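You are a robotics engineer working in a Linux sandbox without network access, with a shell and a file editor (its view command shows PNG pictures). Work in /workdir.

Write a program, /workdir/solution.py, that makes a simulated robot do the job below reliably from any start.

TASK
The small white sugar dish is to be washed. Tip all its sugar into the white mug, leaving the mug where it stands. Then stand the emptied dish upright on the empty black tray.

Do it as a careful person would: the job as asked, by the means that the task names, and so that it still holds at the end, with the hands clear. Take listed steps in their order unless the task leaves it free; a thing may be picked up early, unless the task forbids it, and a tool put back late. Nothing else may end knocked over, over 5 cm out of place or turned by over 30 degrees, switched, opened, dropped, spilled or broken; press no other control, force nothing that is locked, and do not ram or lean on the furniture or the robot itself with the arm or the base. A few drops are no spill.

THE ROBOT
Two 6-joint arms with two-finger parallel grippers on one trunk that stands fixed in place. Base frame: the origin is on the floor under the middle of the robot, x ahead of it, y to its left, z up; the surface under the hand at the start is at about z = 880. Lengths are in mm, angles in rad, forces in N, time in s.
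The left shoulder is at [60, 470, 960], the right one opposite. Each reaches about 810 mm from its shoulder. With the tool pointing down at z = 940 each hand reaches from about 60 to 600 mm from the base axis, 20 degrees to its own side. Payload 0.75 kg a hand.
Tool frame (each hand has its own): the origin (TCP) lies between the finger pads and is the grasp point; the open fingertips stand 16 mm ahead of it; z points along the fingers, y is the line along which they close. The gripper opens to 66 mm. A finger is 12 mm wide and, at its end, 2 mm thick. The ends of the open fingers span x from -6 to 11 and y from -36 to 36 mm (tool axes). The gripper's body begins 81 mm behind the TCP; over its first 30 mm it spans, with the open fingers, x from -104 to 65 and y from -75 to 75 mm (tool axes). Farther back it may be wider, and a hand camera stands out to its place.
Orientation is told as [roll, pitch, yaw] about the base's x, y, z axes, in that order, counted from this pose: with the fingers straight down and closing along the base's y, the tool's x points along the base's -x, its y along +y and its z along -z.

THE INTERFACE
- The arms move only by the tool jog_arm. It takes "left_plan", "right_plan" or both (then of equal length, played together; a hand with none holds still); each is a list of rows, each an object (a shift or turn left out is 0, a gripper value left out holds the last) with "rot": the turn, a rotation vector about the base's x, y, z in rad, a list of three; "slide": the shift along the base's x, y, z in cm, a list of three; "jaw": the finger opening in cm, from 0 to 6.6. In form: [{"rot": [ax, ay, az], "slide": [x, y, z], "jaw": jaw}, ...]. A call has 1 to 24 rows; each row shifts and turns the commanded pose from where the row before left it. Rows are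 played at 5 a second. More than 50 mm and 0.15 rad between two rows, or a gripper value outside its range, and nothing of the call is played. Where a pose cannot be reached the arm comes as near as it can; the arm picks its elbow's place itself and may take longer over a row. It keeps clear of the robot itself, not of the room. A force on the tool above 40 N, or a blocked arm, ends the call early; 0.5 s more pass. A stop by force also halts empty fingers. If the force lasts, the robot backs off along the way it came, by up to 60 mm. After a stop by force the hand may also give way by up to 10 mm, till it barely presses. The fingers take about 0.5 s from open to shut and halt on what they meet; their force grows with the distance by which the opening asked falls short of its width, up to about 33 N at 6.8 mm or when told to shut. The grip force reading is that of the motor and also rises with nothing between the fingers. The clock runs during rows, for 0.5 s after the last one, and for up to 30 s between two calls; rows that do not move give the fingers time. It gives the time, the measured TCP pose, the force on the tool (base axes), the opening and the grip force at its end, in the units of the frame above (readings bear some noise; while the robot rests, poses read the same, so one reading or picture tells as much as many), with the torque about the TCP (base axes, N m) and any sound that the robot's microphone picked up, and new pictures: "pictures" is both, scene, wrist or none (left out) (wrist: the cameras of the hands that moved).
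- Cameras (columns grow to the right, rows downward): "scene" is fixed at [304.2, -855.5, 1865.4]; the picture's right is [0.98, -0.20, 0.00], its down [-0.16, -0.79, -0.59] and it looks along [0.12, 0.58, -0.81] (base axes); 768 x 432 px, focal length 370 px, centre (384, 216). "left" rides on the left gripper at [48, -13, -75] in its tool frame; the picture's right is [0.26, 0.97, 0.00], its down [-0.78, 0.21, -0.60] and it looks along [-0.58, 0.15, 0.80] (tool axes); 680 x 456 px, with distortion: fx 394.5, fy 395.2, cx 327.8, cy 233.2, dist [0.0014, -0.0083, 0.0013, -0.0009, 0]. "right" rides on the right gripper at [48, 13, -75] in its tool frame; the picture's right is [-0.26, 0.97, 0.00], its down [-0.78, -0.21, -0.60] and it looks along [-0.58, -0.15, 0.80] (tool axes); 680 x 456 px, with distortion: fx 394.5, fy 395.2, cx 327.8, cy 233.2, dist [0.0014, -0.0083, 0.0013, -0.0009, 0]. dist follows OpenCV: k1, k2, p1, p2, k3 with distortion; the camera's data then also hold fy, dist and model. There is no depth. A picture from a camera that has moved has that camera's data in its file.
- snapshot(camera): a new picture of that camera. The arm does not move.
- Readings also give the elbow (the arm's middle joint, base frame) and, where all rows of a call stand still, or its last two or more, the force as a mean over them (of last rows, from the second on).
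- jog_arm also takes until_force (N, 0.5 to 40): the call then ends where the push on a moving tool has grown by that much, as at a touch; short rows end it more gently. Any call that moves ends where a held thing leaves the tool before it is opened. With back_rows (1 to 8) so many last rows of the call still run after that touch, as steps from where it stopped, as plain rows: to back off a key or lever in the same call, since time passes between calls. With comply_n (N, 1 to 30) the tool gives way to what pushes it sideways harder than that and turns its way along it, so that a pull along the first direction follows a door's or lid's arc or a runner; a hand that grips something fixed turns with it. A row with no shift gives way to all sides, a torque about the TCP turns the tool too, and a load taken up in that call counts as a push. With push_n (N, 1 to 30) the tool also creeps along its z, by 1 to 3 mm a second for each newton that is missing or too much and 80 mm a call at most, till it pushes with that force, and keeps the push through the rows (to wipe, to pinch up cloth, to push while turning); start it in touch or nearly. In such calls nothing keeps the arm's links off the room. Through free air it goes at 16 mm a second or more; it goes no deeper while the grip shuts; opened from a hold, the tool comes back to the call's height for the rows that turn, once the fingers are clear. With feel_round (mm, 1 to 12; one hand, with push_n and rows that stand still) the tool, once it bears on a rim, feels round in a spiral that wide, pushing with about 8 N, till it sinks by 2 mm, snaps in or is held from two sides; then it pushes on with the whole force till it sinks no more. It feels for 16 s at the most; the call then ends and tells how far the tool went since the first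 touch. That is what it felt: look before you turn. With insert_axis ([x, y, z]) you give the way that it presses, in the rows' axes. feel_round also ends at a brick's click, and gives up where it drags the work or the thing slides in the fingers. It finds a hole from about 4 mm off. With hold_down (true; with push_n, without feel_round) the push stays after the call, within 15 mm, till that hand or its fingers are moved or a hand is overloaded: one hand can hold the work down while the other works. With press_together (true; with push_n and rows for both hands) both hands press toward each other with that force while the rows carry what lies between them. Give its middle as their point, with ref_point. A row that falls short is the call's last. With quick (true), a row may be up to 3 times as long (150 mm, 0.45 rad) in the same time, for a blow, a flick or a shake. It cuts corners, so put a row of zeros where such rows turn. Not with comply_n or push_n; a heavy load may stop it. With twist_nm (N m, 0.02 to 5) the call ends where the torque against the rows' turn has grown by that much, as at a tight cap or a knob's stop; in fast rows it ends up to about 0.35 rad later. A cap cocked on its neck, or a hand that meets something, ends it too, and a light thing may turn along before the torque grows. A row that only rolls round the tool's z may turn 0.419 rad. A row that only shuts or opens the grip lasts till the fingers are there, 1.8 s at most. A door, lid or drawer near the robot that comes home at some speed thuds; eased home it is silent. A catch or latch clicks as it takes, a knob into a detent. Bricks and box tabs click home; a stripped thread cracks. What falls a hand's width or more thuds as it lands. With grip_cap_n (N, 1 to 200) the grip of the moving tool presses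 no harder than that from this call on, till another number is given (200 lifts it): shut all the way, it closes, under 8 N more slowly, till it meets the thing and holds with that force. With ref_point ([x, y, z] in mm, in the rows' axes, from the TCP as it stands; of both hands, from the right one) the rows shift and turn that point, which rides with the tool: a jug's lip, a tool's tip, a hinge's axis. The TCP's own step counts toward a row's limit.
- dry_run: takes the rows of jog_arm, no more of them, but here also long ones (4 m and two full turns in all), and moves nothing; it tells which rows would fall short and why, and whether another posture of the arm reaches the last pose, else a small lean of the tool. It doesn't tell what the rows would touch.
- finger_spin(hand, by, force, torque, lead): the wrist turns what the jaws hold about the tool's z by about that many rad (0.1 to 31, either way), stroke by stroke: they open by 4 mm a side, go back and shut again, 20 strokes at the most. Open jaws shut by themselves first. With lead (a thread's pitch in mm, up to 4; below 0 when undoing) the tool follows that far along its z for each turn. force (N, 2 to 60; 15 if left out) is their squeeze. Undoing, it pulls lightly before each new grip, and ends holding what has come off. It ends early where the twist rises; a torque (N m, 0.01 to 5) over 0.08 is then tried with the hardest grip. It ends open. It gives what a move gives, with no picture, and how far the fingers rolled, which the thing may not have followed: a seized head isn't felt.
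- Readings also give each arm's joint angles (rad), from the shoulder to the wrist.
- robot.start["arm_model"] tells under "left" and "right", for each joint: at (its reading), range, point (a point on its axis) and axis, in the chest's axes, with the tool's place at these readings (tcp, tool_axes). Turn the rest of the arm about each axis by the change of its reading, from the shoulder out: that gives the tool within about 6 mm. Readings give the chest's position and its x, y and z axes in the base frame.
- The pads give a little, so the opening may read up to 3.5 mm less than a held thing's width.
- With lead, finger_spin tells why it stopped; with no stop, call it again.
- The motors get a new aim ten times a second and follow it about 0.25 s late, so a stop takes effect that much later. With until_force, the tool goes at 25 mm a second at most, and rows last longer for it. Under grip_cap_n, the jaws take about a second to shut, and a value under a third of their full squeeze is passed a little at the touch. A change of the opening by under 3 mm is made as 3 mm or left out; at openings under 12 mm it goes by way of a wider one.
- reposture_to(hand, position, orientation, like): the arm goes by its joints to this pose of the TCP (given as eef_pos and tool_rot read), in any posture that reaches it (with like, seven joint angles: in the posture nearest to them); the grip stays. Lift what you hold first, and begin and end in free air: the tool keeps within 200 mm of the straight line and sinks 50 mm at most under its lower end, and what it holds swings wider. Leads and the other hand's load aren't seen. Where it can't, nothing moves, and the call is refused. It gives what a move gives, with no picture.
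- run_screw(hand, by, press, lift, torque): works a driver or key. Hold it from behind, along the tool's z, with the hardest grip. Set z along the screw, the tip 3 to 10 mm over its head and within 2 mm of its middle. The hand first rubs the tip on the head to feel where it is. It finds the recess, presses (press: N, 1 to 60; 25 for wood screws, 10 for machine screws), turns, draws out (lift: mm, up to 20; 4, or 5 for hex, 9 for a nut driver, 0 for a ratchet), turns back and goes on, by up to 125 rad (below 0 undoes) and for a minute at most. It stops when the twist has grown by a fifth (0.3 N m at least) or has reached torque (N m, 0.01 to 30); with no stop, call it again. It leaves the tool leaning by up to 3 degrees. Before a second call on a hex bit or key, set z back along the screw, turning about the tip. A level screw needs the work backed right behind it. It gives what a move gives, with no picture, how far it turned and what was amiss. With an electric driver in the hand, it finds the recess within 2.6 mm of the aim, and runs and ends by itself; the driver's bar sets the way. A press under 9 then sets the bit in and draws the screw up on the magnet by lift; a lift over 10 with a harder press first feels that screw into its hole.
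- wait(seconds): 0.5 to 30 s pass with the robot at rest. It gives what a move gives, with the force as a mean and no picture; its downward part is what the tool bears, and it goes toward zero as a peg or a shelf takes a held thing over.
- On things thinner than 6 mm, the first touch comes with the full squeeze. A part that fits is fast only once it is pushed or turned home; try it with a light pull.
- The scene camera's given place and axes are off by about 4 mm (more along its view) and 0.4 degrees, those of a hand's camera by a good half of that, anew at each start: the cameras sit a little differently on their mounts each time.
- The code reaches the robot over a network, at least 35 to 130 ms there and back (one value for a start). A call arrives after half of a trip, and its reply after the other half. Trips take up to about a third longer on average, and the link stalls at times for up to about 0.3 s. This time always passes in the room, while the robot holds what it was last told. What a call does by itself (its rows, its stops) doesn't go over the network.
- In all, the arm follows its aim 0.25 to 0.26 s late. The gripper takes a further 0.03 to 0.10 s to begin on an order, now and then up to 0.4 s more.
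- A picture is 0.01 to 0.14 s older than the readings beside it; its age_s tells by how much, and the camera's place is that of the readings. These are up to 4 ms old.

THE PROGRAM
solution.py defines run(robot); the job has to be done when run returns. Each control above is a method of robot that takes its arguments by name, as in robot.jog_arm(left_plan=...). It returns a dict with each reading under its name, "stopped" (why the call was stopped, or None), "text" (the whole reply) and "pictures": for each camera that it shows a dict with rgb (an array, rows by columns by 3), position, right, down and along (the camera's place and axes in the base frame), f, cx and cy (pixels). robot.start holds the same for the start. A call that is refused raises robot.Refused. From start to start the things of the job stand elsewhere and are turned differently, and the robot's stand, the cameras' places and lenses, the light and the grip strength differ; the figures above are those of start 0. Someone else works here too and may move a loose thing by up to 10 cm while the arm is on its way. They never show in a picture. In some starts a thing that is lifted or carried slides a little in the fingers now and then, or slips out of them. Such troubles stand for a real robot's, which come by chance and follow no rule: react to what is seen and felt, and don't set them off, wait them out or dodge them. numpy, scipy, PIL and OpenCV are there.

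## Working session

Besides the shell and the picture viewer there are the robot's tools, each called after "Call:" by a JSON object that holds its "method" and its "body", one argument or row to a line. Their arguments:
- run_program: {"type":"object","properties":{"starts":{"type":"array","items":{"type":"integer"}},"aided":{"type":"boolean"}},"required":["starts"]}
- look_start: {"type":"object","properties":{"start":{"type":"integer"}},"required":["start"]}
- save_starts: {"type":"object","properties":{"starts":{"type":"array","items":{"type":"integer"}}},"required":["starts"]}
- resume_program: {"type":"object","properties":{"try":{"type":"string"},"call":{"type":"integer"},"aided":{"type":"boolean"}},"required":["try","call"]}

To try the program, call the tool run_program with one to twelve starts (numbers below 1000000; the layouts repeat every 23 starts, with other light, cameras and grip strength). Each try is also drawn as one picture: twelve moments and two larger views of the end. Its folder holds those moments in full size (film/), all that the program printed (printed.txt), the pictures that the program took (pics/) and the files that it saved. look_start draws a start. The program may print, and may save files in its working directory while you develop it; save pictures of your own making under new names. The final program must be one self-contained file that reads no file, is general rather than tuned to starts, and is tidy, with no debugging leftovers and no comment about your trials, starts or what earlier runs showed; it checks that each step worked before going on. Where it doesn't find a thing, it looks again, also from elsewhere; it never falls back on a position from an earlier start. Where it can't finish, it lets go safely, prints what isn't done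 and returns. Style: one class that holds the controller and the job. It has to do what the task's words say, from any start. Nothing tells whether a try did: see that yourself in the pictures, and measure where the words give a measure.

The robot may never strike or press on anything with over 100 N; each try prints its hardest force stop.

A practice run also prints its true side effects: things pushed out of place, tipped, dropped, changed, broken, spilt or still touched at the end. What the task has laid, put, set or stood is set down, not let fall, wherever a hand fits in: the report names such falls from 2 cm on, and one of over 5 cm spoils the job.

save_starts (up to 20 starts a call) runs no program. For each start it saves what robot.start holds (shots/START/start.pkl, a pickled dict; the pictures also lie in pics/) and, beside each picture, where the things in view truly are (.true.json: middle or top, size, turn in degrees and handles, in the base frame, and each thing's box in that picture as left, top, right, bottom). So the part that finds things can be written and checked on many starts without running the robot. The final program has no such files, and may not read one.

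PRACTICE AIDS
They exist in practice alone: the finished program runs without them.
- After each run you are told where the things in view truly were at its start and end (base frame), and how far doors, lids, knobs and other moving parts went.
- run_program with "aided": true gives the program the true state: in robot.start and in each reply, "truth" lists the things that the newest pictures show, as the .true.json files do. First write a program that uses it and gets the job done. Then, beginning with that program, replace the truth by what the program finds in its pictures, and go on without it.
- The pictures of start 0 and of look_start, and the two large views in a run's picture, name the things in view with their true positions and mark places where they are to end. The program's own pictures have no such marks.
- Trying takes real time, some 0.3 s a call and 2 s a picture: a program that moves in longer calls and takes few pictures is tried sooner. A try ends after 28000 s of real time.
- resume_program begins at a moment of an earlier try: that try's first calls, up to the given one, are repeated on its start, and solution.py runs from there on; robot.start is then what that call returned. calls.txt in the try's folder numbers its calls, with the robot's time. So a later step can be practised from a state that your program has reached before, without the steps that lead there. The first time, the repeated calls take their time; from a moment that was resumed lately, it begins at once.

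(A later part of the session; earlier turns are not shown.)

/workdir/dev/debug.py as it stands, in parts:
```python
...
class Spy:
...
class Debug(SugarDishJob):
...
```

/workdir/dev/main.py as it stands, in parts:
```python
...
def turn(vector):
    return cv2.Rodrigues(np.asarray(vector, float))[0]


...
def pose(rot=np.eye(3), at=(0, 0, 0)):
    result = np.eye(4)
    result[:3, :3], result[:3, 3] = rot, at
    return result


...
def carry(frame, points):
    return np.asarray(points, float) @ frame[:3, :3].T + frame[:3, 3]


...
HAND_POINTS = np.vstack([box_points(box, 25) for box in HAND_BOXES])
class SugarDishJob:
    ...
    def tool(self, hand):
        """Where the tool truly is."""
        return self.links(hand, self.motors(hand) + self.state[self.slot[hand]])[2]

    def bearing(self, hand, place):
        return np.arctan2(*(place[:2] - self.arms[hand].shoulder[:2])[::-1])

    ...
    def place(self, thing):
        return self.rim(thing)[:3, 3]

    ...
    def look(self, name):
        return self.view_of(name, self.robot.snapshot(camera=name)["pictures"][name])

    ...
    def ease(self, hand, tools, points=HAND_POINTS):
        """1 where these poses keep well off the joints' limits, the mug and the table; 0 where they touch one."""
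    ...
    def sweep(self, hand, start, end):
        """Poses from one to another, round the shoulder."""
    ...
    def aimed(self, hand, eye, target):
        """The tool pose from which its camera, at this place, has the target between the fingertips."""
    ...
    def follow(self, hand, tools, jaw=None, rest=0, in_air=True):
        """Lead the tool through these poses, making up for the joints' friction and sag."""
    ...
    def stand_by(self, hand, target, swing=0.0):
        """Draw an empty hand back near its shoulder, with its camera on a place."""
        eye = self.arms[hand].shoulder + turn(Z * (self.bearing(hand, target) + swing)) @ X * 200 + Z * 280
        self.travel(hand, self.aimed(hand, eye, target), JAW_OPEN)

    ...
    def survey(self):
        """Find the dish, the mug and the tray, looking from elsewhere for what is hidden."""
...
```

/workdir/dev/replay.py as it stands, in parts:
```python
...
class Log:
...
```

View /tmp/b.png

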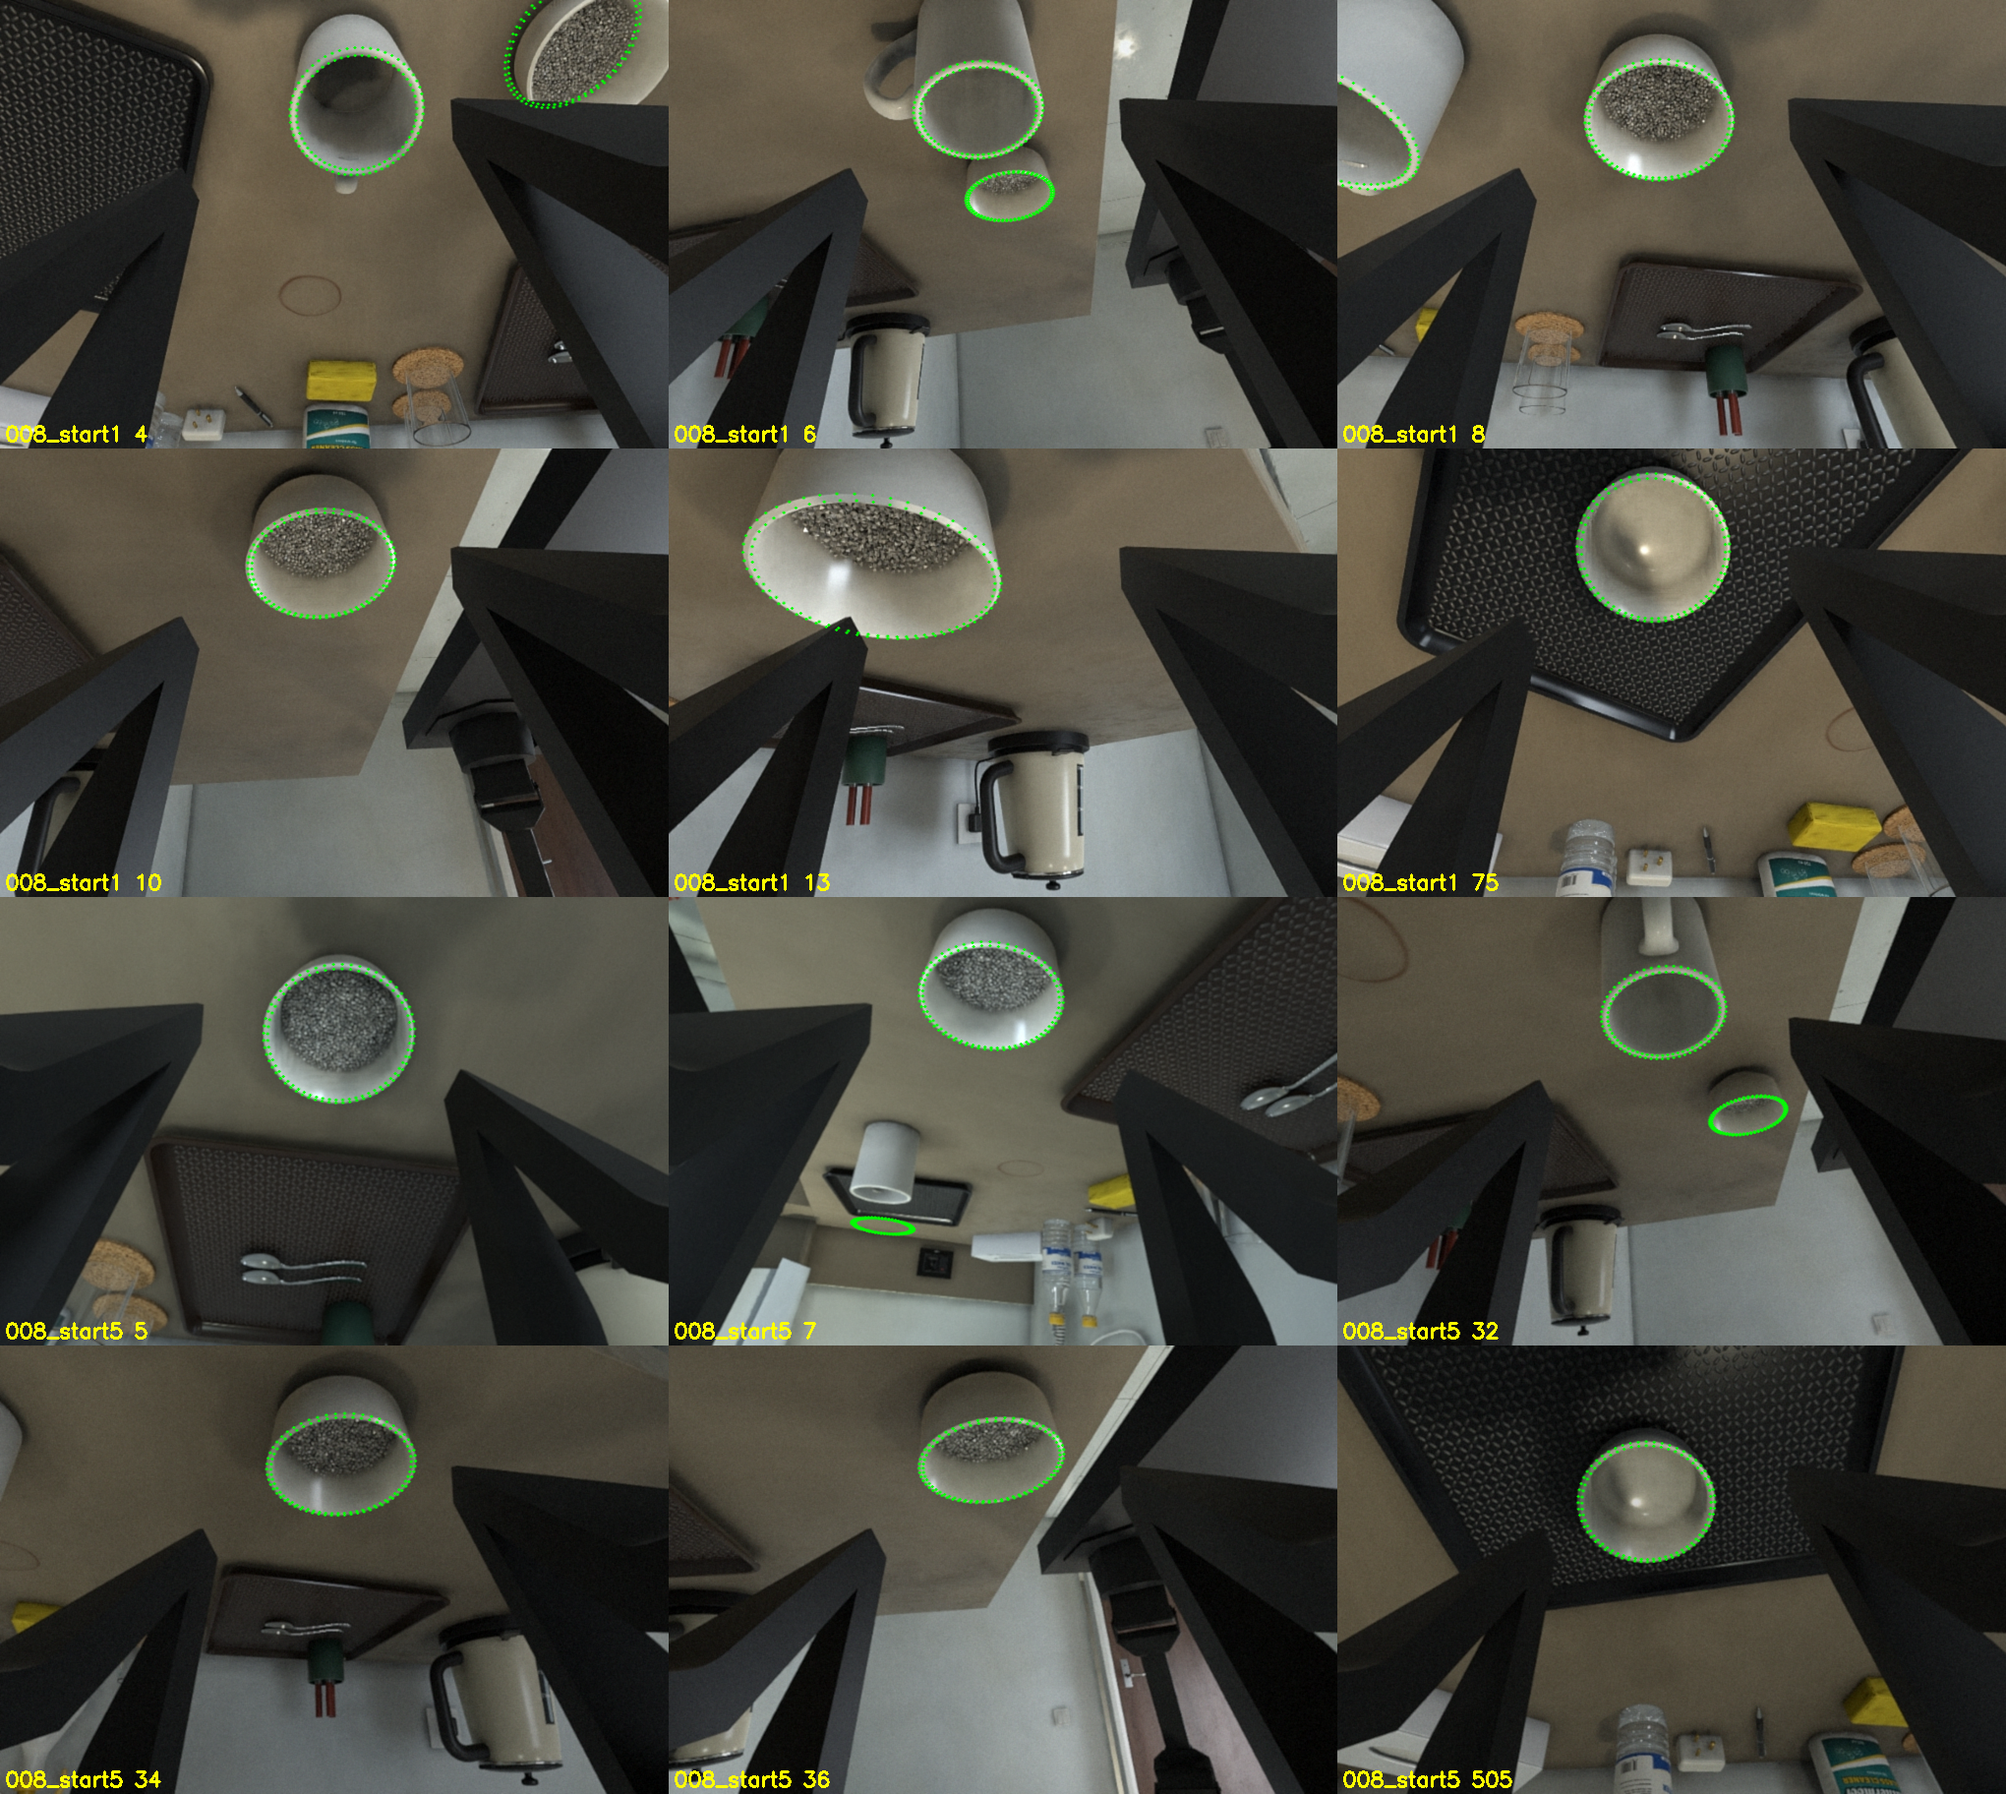

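```bash
cd /workdir; cat > dev/e4.py <<'E'


def run(robot):
    job = Debug(Spy(robot))
    try:
        job.survey(); rng = np.random.default_rng(1); h = 'right'
        job.stand_by('left', job.place('mug'))
        n = 0
        while n < 30:
            th = ('mug', 'dish', 'mug')[n % 3]; target = job.place(th)
            sw, sl, ro = rng.uniform(-1.1, 1.1), rng.uniform(0.2, 0.9), rng.uniform(-0.4, 0.4) if n < 12 else rng.uniform(-1.9, 1.0)
            toward = turn(Z * (job.bearing(h, target) + sw)) @ turn(-Y * sl) @ -Z
            eye = target - rng.uniform(200, 260) * toward
            T = job.aimed(h, eye, target); T = pose(at=eye) @ pose(turn(toward * ro)) @ pose(at=-eye) @ T
            path = job.sweep(h, job.tool(h), T)
            if job.ease(h, path) < 1 or min(carry(t, HAND_POINTS)[:, 2].min() for t in path) < 995 or max(carry(t, HAND_POINTS)[:, 0].max() for t in path) > 640: 
                if rng.random() < 0.002: n += 1
                continue
            job.follow(h, path, rest=3); job.look(h); n += 1
    except Exception: print(traceback.format_exc())
    finally:
        pickle.dump(dict(start={k: ({c: {a: b for a, b in p.items() if a != 'rgb'} for c, p in v.items()} if k == 'pictures' else v) for k, v in robot.start.items()}, records=job.records), open('log.pkl', 'wb'))
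E
cat dev/main.py dev/debug.py dev/e4.py > solution.py; python - <<'E'
import sys; sys.path.insert(0,'/workdir/dev')
from replay import *
for d in ('008_start1','008_start5'):
    L=Log(d); J=L.J
    for r in L.rec[:22]:
        s=r['state']; print(r['n'],r['name'],'R',s[:6]*1000,'mount',s[J.slot['right mount']]*[1,1,1,1000,1000,1000],'L',s[6:12]*1000,s[J.slot['left mount']]*[1,1,1,1000,1000,1000],s[J.slot['table']])
E
```

```text
0 scene R [0. 0. 0. 0. 0. 0.] mount [0. 0. 0. 0. 0. 0.] L [0. 0. 0. 0. 0. 0.] [0. 0. 0. 0. 0. 0.] [0.]
0 right R [0. 0. 0. 0. 0. 0.] mount [0. 0. 0. 0. 0. 0.] L [0. 0. 0. 0. 0. 0.] [0. 0. 0. 0. 0. 0.] [0.]
0 left R [0. 0. 0. 0. 0. 0.] mount [0. 0. 0. 0. 0. 0.] L [0. 0. 0. 0. 0. 0.] [0. 0. 0. 0. 0. 0.] [0.]
1 scene R [0. 0. 0. 0. 0. 0.] mount [0. 0. 0. 0. 0. 0.] L [0. 0. 0. 0. 0. 0.] [0. 0. 0. 0. 0. 0.] [0.6]
4 right R [0. 0. 0. 0. 0. 0.] mount [0. 0. 0. 0. 0. 0.] L [0. 0. 0. 0. 0. 0.] [0. 0. 0. 0. 0. 0.] [0.8]
6 right R [ -6.5   5.1   3.4 -11.7  -9.7  77.5] mount [-0.4 -0.1  0.7 -0.3  0.   0.3] L [0. 0. 0. 0. 0. 0.] [0. 0. 0. 0. 0. 0.] [2.]
8 right R [ -7.9  -7.9   9.5  -9.6   1.9 108.9] mount [-0.3  2.1  4.2 -3.6 -0.8 -0.3] L [0. 0. 0. 0. 0. 0.] [0. 0. 0. 0. 0. 0.] [3.4]
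10 right R [  3.1  -4.4   2.5  -8.4   0.5 133.3] mount [ 0.5  2.7  4.5 -3.5 -0.4 -0.2] L [0. 0. 0. 0. 0. 0.] [0. 0. 0. 0. 0. 0.] [4.8]
13 right R [ -0.5   6.   -9.7  -9.5   4.4 129.6] mount [ 0.9  1.6  5.  -4.3  0.   0.2] L [0. 0. 0. 0. 0. 0.] [0. 0. 0. 0. 0. 0.] [2.7]
14 scene R [ -1.5   8.1 -19.3  -9.7   9.8 129. ] mount [ 1.4  1.5  5.5 -2.3 -0.9 -0.8] L [0. 0. 0. 0. 0. 0.] [0. 0. 0. 0. 0. 0.] [3.8]
21 right R [ -1.2   8.2 -19.3  -9.7   9.8 128.9] mount [ 1.4  1.5  5.5 -2.3 -0.9 -0.8] L [0. 0. 0. 0. 0. 0.] [0. 0. 0. 0. 0. 0.] [3.8]
22 scene R [ -1.2   8.2 -19.3  -9.7   9.8 128.9] mount [ 1.4  1.5  5.5 -2.3 -0.9 -0.8] L [0. 0. 0. 0. 0. 0.] [0. 0. 0. 0. 0. 0.] [3.8]
25 right R [ -1.    8.2 -19.4  -9.7   9.8 128.9] mount [ 1.4  1.5  5.5 -2.3 -0.9 -0.8] L [0. 0. 0. 0. 0. 0.] [0. 0. 0. 0. 0. 0.] [3.8]
26 scene R [ -1.    8.2 -19.4  -9.7   9.8 128.9] mount [ 1.4  1.5  5.5 -2.3 -0.9 -0.8] L [0. 0. 0. 0. 0. 0.] [0. 0. 0. 0. 0. 0.] [3.8]
27 left R [ -1.    8.2 -19.4  -9.7   9.8 128.9] mount [ 1.4  1.5  5.5 -2.3 -0.9 -0.8] L [0. 0. 0. 0. 0. 0.] [0. 0. 0. 0. 0. 0.] [3.8]
29 right R [ -0.6   8.2 -19.4  -9.7   9.9 128.9] mount [ 1.4  1.5  5.5 -2.3 -0.9 -0.8] L [-2.   0.  -0.4 -3.5 -1.3 93.2] [ 0.1  0.   0.  -0.1  0.2 -0. ] [3.8]
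30 scene R [ -0.6   8.2 -19.4  -9.7   9.9 128.9] mount [ 1.4  1.5  5.5 -2.3 -0.9 -0.8] L [-2.   0.  -0.4 -3.5 -1.3 93.2] [ 0.1  0.   0.  -0.1  0.2 -0. ] [3.8]
31 left R [ -0.6   8.2 -19.4  -9.7   9.9 128.9] mount [ 1.4  1.5  5.5 -2.3 -0.9 -0.8] L [-2.   0.  -0.4 -3.5 -1.3 93.2] [ 0.1  0.   0.  -0.1  0.2 -0. ] [3.8]
33 right R [ -0.3   8.2 -19.4  -9.7  10.  128.9] mount [ 1.5  1.6  5.5 -2.3 -0.9 -0.8] L [-2.   0.7 -0.2 -3.4 -2.  93.2] [ 0.1  0.   0.1 -0.1  0.2 -0. ] [3.9]
34 scene R [ -0.3   8.2 -19.4  -9.7  10.  128.9] mount [ 1.5  1.6  5.5 -2.3 -0.9 -0.8] L [-2.   0.7 -0.2 -3.4 -2.  93.2] [ 0.1  0.   0.1 -0.1  0.2 -0. ] [3.9]
35 left R [ -0.3   8.2 -19.4  -9.7  10.  128.9] mount [ 1.5  1.6  5.5 -2.3 -0.9 -0.8] L [-2.   0.7 -0.2 -3.4 -2.  93.2] [ 0.1  0.   0.1 -0.1  0.2 -0. ] [3.9]
37 right R [  0.3   8.2 -19.6  -9.6  10.1 128.8] mount [ 1.5  1.6  5.5 -2.3 -1.  -0.9] L [-2.   3.   0.4 -4.  -4.6 88.1] [ 0.1 -0.1  0.2 -0.1  0.2 -0. ] [4.]
0 scene R [0. 0. 0. 0. 0. 0.] mount [0. 0. 0. 0. 0. 0.] L [0. 0. 0. 0. 0. 0.] [0. 0. 0. 0. 0. 0.] [0.]
0 right R [0. 0. 0. 0. 0. 0.] mount [0. 0. 0. 0. 0. 0.] L [0. 0. 0. 0. 0. 0.] [0. 0. 0. 0. 0. 0.] [0.]
0 left R [0. 0. 0. 0. 0. 0.] mount [0. 0. 0. 0. 0. 0.] L [0. 0. 0. 0. 0. 0.] [0. 0. 0. 0. 0. 0.] [0.]
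1 scene R [0. 0. 0. 0. 0. 0.] mount [0. 0. 0. 0. 0. 0.] L [0. 0. 0. 0. 0. 0.] [0. 0. 0. 0. 0. 0.] [0.6]
2 scene R [0. 0. 0. 0. 0. 0.] mount [0. 0. 0. 0. 0. 0.] L [0. 0. 0. 0. 0. 0.] [0. 0. 0. 0. 0. 0.] [0.8]
5 left R [0. 0. 0. 0. 0. 0.] mount [0. 0. 0. 0. 0. 0.] L [0. 0. 0. 0. 0. 0.] [0. 0. 0. 0. 0. 0.] [0.8]
7 left R [0. 0. 0. 0. 0. 0.] mount [0. 0. 0. 0. 0. 0.] L [  0.5   5.1  -1.9  19.8 -16.   12.5] [-0.1 -0.2  0.4  0.3 -0.8 -0.6] [2.3]
10 left R [0. 0. 0. 0. 0. 0.] mount [0. 0. 0. 0. 0. 0.] L [ -6.9   0.3  -5.1  61.2 -12.1   5.1] [-1.   0.9  1.1 -5.2 -1.1 -0.6] [2.3]
11 scene R [0. 0. 0. 0. 0. 0.] mount [0. 0. 0. 0. 0. 0.] L [-15.4  -2.9  -5.3  65.3  -5.3  -8.8] [-1.2 -0.5  1.1 -0.7 -2.1 -1.3] [1.2]
16 left R [0. 0. 0. 0. 0. 0.] mount [0. 0. 0. 0. 0. 0.] L [-15.9  -3.2  -5.   65.2  -5.3  -8.7] [-1.2 -0.5  1.1 -0.6 -2.1 -1.3] [1.3]
20 left R [0. 0. 0. 0. 0. 0.] mount [0. 0. 0. 0. 0. 0.] L [-16.1  -2.9  -4.6  65.5  -6.7  -9.4] [-1.1 -0.3  1.5 -0.2 -2.4 -1.3] [1.1]
27 scene R [0. 0. 0. 0. 0. 0.] mount [0. 0. 0. 0. 0. 0.] L [-16.2  -2.9  -4.5  65.5  -6.8  -9.5] [-1.1 -0.3  1.5 -0.2 -2.5 -1.4] [1.1]
30 right R [0. 0. 0. 0. 0. 0.] mount [0. 0. 0. 0. 0. 0.] L [-16.7  -2.3  -4.7  65.7  -7.5 -10.1] [-1.2 -0.2  1.6 -0.1 -2.5 -1.4] [1.]
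32 right R [ -4.4  -2.1   3.7  46.6   3.6 -22.2] mount [-0.6 -0.1  0.3  1.2  1.2  1. ] L [-19.7  -5.6  -3.2  65.1  -6.3  -9.2] [-0.9  0.   1.3  0.8 -2.3 -1.3] [2.3]
34 right R [-19.4   5.7  -0.6  74.8  11.4 -28.1] mount [-1.6  0.3 -0.7 -6.2 -0.7 -0.3] L [-18.   -4.8  -2.7  64.3  -5.9 -11.9] [-0.5 -0.4  1.1 -0.7 -2.7 -1.6] [1.4]
36 right R [-19.8   5.6  -0.3  76.   11.1 -27.4] mount [-1.5  0.5 -0.5 -5.4 -0.4 -0. ] L [-17.8  -5.6  -2.2  64.1  -5.8 -11.9] [-0.5 -0.4  1.  -0.4 -2.7 -1.6] [1.7]
40 right R [-26.   -6.7  11.   81.3  11.  -32.3] mount [-1.5  0.  -0.4 -2.5  0.   0.2] L [-13.9  -6.9  -4.7  64.6  -2.9  -8.4] [-0.8 -0.3  0.7 -0.2 -2.2 -1.2] [3.2]
41 scene R [-31.   -6.6  13.6  82.3   9.8 -40.8] mount [-2.2 -0.8 -0.5 -2.7  2.   2. ] L [-14.3  -5.2  -3.4  64.9  -5.1  -7.6] [-1.1 -0.7  1.1 -0.3 -2.2 -1.2] [1.3]
48 right R [-30.9  -6.5  13.5  82.3   9.8 -40.8] mount [-2.2 -0.8 -0.5 -2.7  2.   2. ] L [-14.3  -5.3  -3.3  64.8  -5.1  -7.4] [-1.1 -0.7  1.1 -0.3 -2.2 -1.1] [1.3]
49 scene R [-30.9  -6.5  13.5  82.3   9.8 -40.8] mount [-2.2 -0.8 -0.5 -2.7  2.   2. ] L [-14.3  -5.3  -3.3  64.8  -5.1  -7.4] [-1.1 -0.7  1.1 -0.3 -2.2 -1.1] [1.3]
52 right R [-30.8  -6.4  13.4  82.3   9.7 -40.9] mount [-2.2 -0.8 -0.5 -2.7  2.1  2. ] L [-14.2  -5.5  -3.1  64.8  -5.1  -7.2] [-1.1 -0.7  1.1 -0.2 -2.1 -1.1] [1.3]
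53 scene R [-30.8  -6.4  13.4  82.3   9.7 -40.9] mount [-2.2 -0.8 -0.5 -2.7  2.1  2. ] L [-14.2  -5.5  -3.1  64.8  -5.1  -7.2] [-1.1 -0.7  1.1 -0.2 -2.1 -1.1] [1.3]
```

Call:
{"method": "run_program", "body": {
  "starts": [1,5,18],
  "aided": true
}}

```text
start 1: the program ran to its end; ended at 118 s after 63 calls; force stops 0; side effects: none; picture: runs/009_start1/film.png
truly, at the start (base frame, mm): sugar dish middle [386.0, -11.0, 903.0], turned 111.0 degrees; mug middle [400.0, -170.0, 924.0], turned -10.0 degrees; black tray top [449.0, -453.0, 884.0], turned -28.0 degrees; serving tray middle [449.0, -453.0, 889.0], turned -28.0 degrees; kettle switch middle [633.0, 413.0, 918.0], turned to 0.0 degrees (shut 0.0, open 14.0); kettle lid middle [731.0, 465.0, 1095.0], turned to -0.0 degrees (shut 0.0, open 82.0)
truly, at the end (base frame, mm): sugar dish middle [386.0, -11.0, 903.0], turned 111.0 degrees; mug middle [400.0, -170.0, 924.0], turned -10.0 degrees; black tray top [449.0, -453.0, 884.0], turned -28.0 degrees; serving tray middle [449.0, -453.0, 889.0], turned -28.0 degrees
truly, parts that move: kettle switch turns from 0 (shut) to 14 (open) degrees: 0 at the start, 0 to 0 on the way, 0 at the end; kettle lid turns from 0 (shut) to 82 (open) degrees: -0 at the start, -0 to -0 on the way, -0 at the end; top drawer slides from 0 (shut) to 370 (open) mm: 0 at the start, 0 to 0 on the way, 0 at the end
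 6.3] room 0.65 F [14.7, 7.6, 3.3] w 66.0
[ 26  47.9]     right n20 at [ 360.5 -228.2 1122.3] miss [-1.5  2.2  0.9] 1.4 lead [1.  0.2 5.4] room 0.54 F [10.2, 7.9, 6.7] w 66.0
[ 28  51.5]     right n12 at [ 397.2 -109.  1020.8] miss [ 1.6 -1.2 -3.6] 0.7 lead [-0.5  1.4  9. ] room 0.62 F [-11.3, -8.8, -2.9] w 66.0
[ 31  59.0]     right n28 at [ 306.7 -152.2 1110.2] miss [-2.   1.4  3.3] 1.4 lead [ 1.5 -0.   5.7] room 0.61 F [-7.6, -12.5, -9.3] w 66.0
[ 33  62.4]     right n11 at [ 353.6 -188.6 1122.7] miss [ 2.1 -0.3 -1.4] 0.8 lead [-0.6  0.3  7.1] room 0.30 F [-11.3, -9.7, -10.7] w 66.0
[ 36  69.4]     right n26 at [ 393.9 -119.3 1053. ] miss [-0.1 -1.4 -0.8] 1.4 lead [-0.5  1.7  7.9] room 0.35 F [-4.2, -4.0, 3.1] w 66.0
[ 38  73.6]     right n15 at [ 271.7 -170.8 1083.9] miss [-2.   1.9  2.5] 0.6 lead [ 1.5 -0.2  5.4] room 0.54 F [-0.1, -11.2, -3.3] w 66.0
[ 40  76.7]     right n9 at [ 332.3 -164.6 1108.1] miss [ 2.3 -0.  -1.3] 0.6 lead [-0.8 -0.2  6.7] room 0.28 F [-8.1, -15.6, -10.2] w 66.0
[ 42  80.3]     right n12 at [ 321.7  -22.9 1033.1] miss [-4.1  0.5 -2.7] 0.9 lead [ 3.3 -0.7  9.5] room 0.30 F [-6.6, -21.9, -6.3] w 66.0
[ 44  84.7]     right n16 at [ 376.7 -187.6 1102.2] miss [5.  1.4 0.1] 0.8 lead [-1.7 -2.1  9.3] room 0.24 F [15.0, 14.3, 10.1] w 66.0
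[ 46  88.8]     right n14 at [ 346.9 -262.4 1112.8] miss [-2.3 -3.1  6.5] 0.6 lead [0.5 1.  2.8] room 0.32 F [9.0, 8.6, 7.8] w 66.0
[ 48  91.4]     right n7 at [ 345.  -107.4 1031.8] miss [-2.1 -0.3 -5.1] 0.9 lead [2.7 1.3 7.9] room 0.54 F [-5.0, -9.2, -1.9] w 66.0
[ 50  94.8]     right n11 at [ 293.8 -168.7 1054.8] miss [-0.5  0.7  1.4] 0.8 lead [3.1 0.6 6.5] room 0.57 F [-2.1, -11.3, -2.8] w 66.0
[ 52  99.7]     right n18 at [ 352.2 -176.  1114.7] miss [ 4.9  0.2 -1.9] 0.7 lead [-1.8  0.4  8.4] room 0.45 F [13.5, 13.4, 9.2] w 66.0
[ 54 103.9]     right n15 at [ 356.9 -103.8 1033.3] miss [-2.1 -1.9  2.1] 0.5 lead [0.4 2.3 6.3] room 0.56 F [-0.3, 1.6, 6.2] w 66.0
[ 56 108.4]     right n16 at [ 333.7 -193.7 1079.4] miss [-0.8  2.9  0.3] 0.6 lead [ 1.1 -0.6  6. ] room 0.84 F [6.9, 12.2, 5.2] w 66.0
[ 58 111.6]     right n10 at [ 338.2 -178.7 1105.7] miss [ 1.8 -0.6  0.3] 0.3 lead [-0.7 -0.1  5.7] room 0.41 F [-9.0, -14.2, -9.9] w 66.0
[ 60 115.2]     right n12 at [ 399.9  -87.2 1021.2] miss [-0.9 -1.4 -4.1] 0.9 lead [0.2 1.4 9.9] room 0.48 F [-12.3, -11.9, -4.3] w 66.0
[ 62 117.9]     right n7 at [ 340.6 -194.  1104.8] miss [-0.9  2.9  3.1] 0.4 lead [ 1.1 -1.6  6.8] room 0.76 F [8.9, 9.7, 2.9] w 66.0

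start 5: the program ran to its end; ended at 109 s after 52 calls; force stops 0; side effects: none; picture: runs/009_start5/film.png
truly, at the start (base frame, mm): sugar dish middle [470.0, 189.0, 903.0], turned 152.0 degrees; mug middle [432.0, -153.0, 924.0], turned -98.0 degrees; black tray top [487.0, -468.0, 884.0], turned 99.0 degrees; kettle switch middle [634.0, 462.0, 918.0], turned to 0.0 degrees (shut 0.0, open 14.0)
truly, at the end (base frame, mm): sugar dish middle [470.0, 189.0, 903.0], turned 152.0 degrees; mug middle [432.0, -153.0, 924.0], turned -98.0 degrees; black tray top [487.0, -468.0, 884.0], turned 99.0 degrees; serving tray middle [487.0, -468.0, 889.0], turned 99.0 degrees; sponge middle [810.0, -160.0, 895.0]
truly, parts that move: kettle switch turns from 0 (shut) to 14 (open) degrees: 0 at the start, 0 to 0 on the way, 0 at the end; top drawer slides from 0 (shut) to 370 (open) mm: 0 at the start, 0 to 0 on the way, 0 at the end
  3.4] room 0.87 F [12.3, 10.4, 7.3] w 66.0
[ 12  27.7]     right n13 at [ 331.3 -122.1 1073.6] miss [-3.4  0.2 -2.1] 1.3 lead [3.  1.9 5.5] room 0.78 F [-6.0, -15.7, -7.8] w 66.0
[ 15  34.1]     right n22 at [ 420.7 -206.6 1097.7] miss [ 2.3 -1.1  0.6] 2.2 lead [0.8 3.  4.9] room 0.70 F [-12.9, -6.5, -7.8] w 66.0
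[ 17  36.9]     right n7 at [ 405.2 -156.5 1085.7] miss [-1.9  0.9 -1.3] 0.8 lead [2.6 2.1 6.2] room 0.44 F [-15.1, -17.0, -12.3] w 66.0
[ 19  39.8]     right n8 at [ 444.9 -227.8 1101.4] miss [ 2.7 -0.4  0.2] 0.5 lead [-0.1  2.5  6. ] room 0.49 F [-18.9, -6.6, -12.0] w 66.0
[ 21  44.5]     right n14 at [ 368.7 -218.6 1100.8] miss [-1.7  1.   3.8] 1.0 lead [1.6 1.5 2.2] room 0.48 F [10.7, 9.1, 6.3] w 66.0
[ 23  49.4]     right n18 at [ 374.7 -123.6 1071.4] miss [-0.3 -0.3 -4.4] 1.2 lead [1.9 1.8 6.7] room 0.45 F [-11.7, -18.8, -9.8] w 66.0
[ 26  56.4]     right n24 at [ 479.5   73.4 1018.4] miss [-0.1 -1.7 -7.4] 1.9 lead [ 1.9  3.4 14. ] room 0.26 F [-19.6, -18.6, -5.8] w 66.0
[ 28  60.1]     right n12 at [ 415.1 -178.9 1128.8] miss [3.9 2.5 6.7] 1.0 lead [-2.   0.9  7.4] room 0.35 F [13.6, 13.9, 8.9] w 66.0
[ 30  63.8]     right n12 at [ 351.3 -148.6 1050.4] miss [-4.7 -0.2  4.2] 1.3 lead [2.7 1.1 3.2] room 0.76 F [2.1, 1.2, 4.8] w 66.0
[ 32  67.1]     right n10 at [ 397.9   93.2 1013.3] miss [ -1.8  -2.  -10.2] 1.5 lead [ 4.5  3.1 13.4] room 0.46 F [-8.9, -22.6, -2.1] w 66.0
[ 34  70.5]     right n10 at [ 331.9 -124.1 1101.8] miss [2.  5.4 4.8] 0.8 lead [ 2.5 -2.2  8.5] room 0.55 F [6.5, 19.9, 5.3] w 66.0
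[ 36  73.6]     right n9 at [ 437.  -191.2 1123.3] miss [ 2.4 -4.6  2.5] 0.9 lead [0.1 2.3 6. ] room 0.14 F [-22.1, -14.2, -17.8] w 66.0
[ 38  76.7]     right n8 at [ 424.1 -225.7 1067.4] miss [ 0.4 -1.2  0.3] 0.6 lead [-0.2  3.5  5.7] room 0.34 F [15.0, 7.9, 6.3] w 66.0
[ 41  84.4]     right n29 at [ 334.8 -165.2 1095. ] miss [-2.3  0.9  0.1] 1.8 lead [2.1 2.5 5.6] room 0.51 F [-7.6, -10.4, -8.3] w 66.0
[ 43  89.4]     right n17 at [ 413.4 -176.3 1076.1] miss [ 1.  -1.5 -0.4] 1.6 lead [1.1 4.  6. ] room 0.65 F [-16.0, -11.2, -11.0] w 66.0
[ 45  92.7]     right n10 at [ 420.1 -172.7 1093. ] miss [ 0.3  1.2 -0. ] 0.7 lead [0.8 2.8 6. ] room 0.49 F [-16.4, -9.0, -10.3] w 66.0
[ 48 101.5]     right n27 at [ 443.4   74.5 1035.4] miss [-2.2  1.3 -6.6] 2.4 lead [ 3.   1.5 12.6] room 0.21 F [-15.6, -22.5, -6.4] w 66.0
[ 51 109.0]     right n28 at [ 402.1 -131.  1079.9] miss [3.9 0.8 3.8] 2.0 lead [-0.9  0.7  8.8] room 0.28 F [14.2, 16.1, 6.6] w 66.0

start 18: the program ran to its end; ended at 116 s after 62 calls; force stops 0; side effects: none; picture: runs/009_start18/film.png
truly, at the start (base frame, mm): sugar dish middle [459.0, 5.0, 903.0], turned 139.0 degrees; mug middle [427.0, -133.0, 924.0], turned 91.0 degrees; black tray top [399.0, -438.0, 884.0], turned 1.0 degrees; kettle switch middle [583.0, 463.0, 918.0], turned to 0.0 degrees (shut 0.0, open 14.0); serving tray middle [399.0, -438.0, 889.0], turned 1.0 degrees; kettle middle [680.0, 487.0, 994.0], turned -90.0 degrees
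truly, at the end (base frame, mm): sugar dish middle [459.0, 5.0, 903.0], turned 139.0 degrees; mug middle [427.0, -133.0, 924.0], turned 91.0 degrees; black tray top [399.0, -438.0, 884.0], turned 1.0 degrees; serving tray middle [399.0, -438.0, 889.0], turned 1.0 degrees
truly, parts that move: kettle switch turns from 0 (shut) to 14 (open) degrees: 0 at the start, 0 to 0 on the way, 0 at the end; spray bottle trigger turns from 0 (shut) to 20 (open) degrees: -0 at the start, -0 to -0 on the way, -0 at the end
.6 11.3] room 0.51 F [0.0, -1.1, -9.0] w 66.0
[ 26  45.0]     right n4 at [ 377.9 -150.  1108.6] miss [-0.7 -0.1  3.4] 0.1 lead [ 2.7 -0.5  7.9] room 0.32 F [-12.5, -19.5, -13.7] w 66.0
[ 28  48.6]     right n12 at [ 468.6  -61.8 1021.5] miss [ 0.6 -2.3 -3.5] 1.0 lead [ 2.2  1.8 11.4] room 0.24 F [-21.3, -17.5, -9.3] w 66.0
[ 30  51.3]     right n7 at [ 386.2 -164.6 1106.6] miss [2.5 4.7 5.1] 0.7 lead [-0.3 -3.   6.4] room 0.35 F [11.9, 13.1, 6.0] w 66.0
[ 32  55.1]     right n13 at [ 426.3 -197.  1105.2] miss [-0.7 -3.2 -0.8] 0.9 lead [0.4 0.3 7.1] room 0.19 F [-20.2, -12.8, -14.3] w 66.0
[ 34  60.0]     right n18 at [ 482.5  -91.6 1040.8] miss [-0.7 -3.5 -3.7] 1.7 lead [ 1.1  3.8 10.8] room 0.26 F [-18.5, -10.7, -6.7] w 66.0
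[ 36  65.0]     right n19 at [ 394.3 -158.7 1080.2] miss [-1.   2.6  4.7] 1.5 lead [2.1 1.1 6.1] room 0.50 F [-11.7, -15.4, -10.2] w 66.0
[ 38  68.1]     right n9 at [ 333.7 -213.7 1079.8] miss [-0.6  0.5  5.1] 0.1 lead [2.7 0.6 1. ] room 0.63 F [7.1, 10.9, 5.8] w 66.0
[ 40  71.1]     right n9 at [ 401.5  -19.7 1022.9] miss [  1.1  -1.  -10. ] 1.3 lead [ 1.6  1.5 11. ] room 0.36 F [-10.2, -23.1, -7.2] w 66.0
[ 42  75.8]     right n17 at [ 403.7 -194.3 1111. ] miss [2.3 1.6 4. ] 1.4 lead [-0.7 -0.1  7. ] room 0.28 F [16.9, 12.9, 9.8] w 66.0
[ 44  79.6]     right n13 at [ 422.7 -224.7 1078.1] miss [-1.7 -1.6  1.4] 0.6 lead [1.  1.6 5.6] room 0.52 F [15.6, 8.9, 7.4] w 66.0
[ 46  84.0]     right n16 at [ 439.2  -59.1 1080.2] miss [-0.8  1.9 -1.5] 1.8 lead [ 1.8 -0.3  7.1] room 0.57 F [-7.1, -8.2, -1.0] w 66.0
[ 48  89.5]     right n21 at [ 367.3 -212.5 1092.7] miss [ 1.2 -1.5  4.4] 1.8 lead [0.6 1.2 2.8] room 0.61 F [10.1, 10.2, 5.6] w 66.0
[ 50  93.1]     right n12 at [ 426.3 -172.6 1084.9] miss [-0.8  2.2 -2.3] 1.4 lead [ 1.4 -1.1  5.1] room 0.46 F [-15.2, -14.5, -11.0] w 66.0
[ 52  95.9]     right n8 at [ 433.8  -37.4 1029.3] miss [-2.1 -0.9 -1.5] 0.8 lead [ 3.5 -0.2  6.6] room 0.45 F [2.4, 2.6, 5.9] w 66.0
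[ 54 100.0]     right n14 at [ 450.1 -250.6 1099.2] miss [ 3.9 -0.6  1.4] 1.9 lead [-0.4  0.4  5.2] room 0.51 F [19.0, 6.5, 6.7] w 66.0
[ 56 104.8]     right n18 at [ 416.2 -180.7 1099.5] miss [-1.5  2.2  1.5] 1.7 lead [ 1.1 -1.8  3.7] room 0.30 F [8.9, 6.9, 3.6] w 66.0
[ 58 109.2]     right n15 at [ 386.2  -43.3 1027.8] miss [-2.4 -4.  -3.5] 0.5 lead [3.5 2.2 7.3] room 0.43 F [-6.3, -17.6, -5.6] w 66.0
[ 61 116.0]     right n25 at [ 343.4 -138.7 1068.9] miss [1.4 2.2 3.7] 1.9 lead [2.2 0.1 3.6] room 0.80 F [6.7, 15.7, 5.6] w 66.0
```

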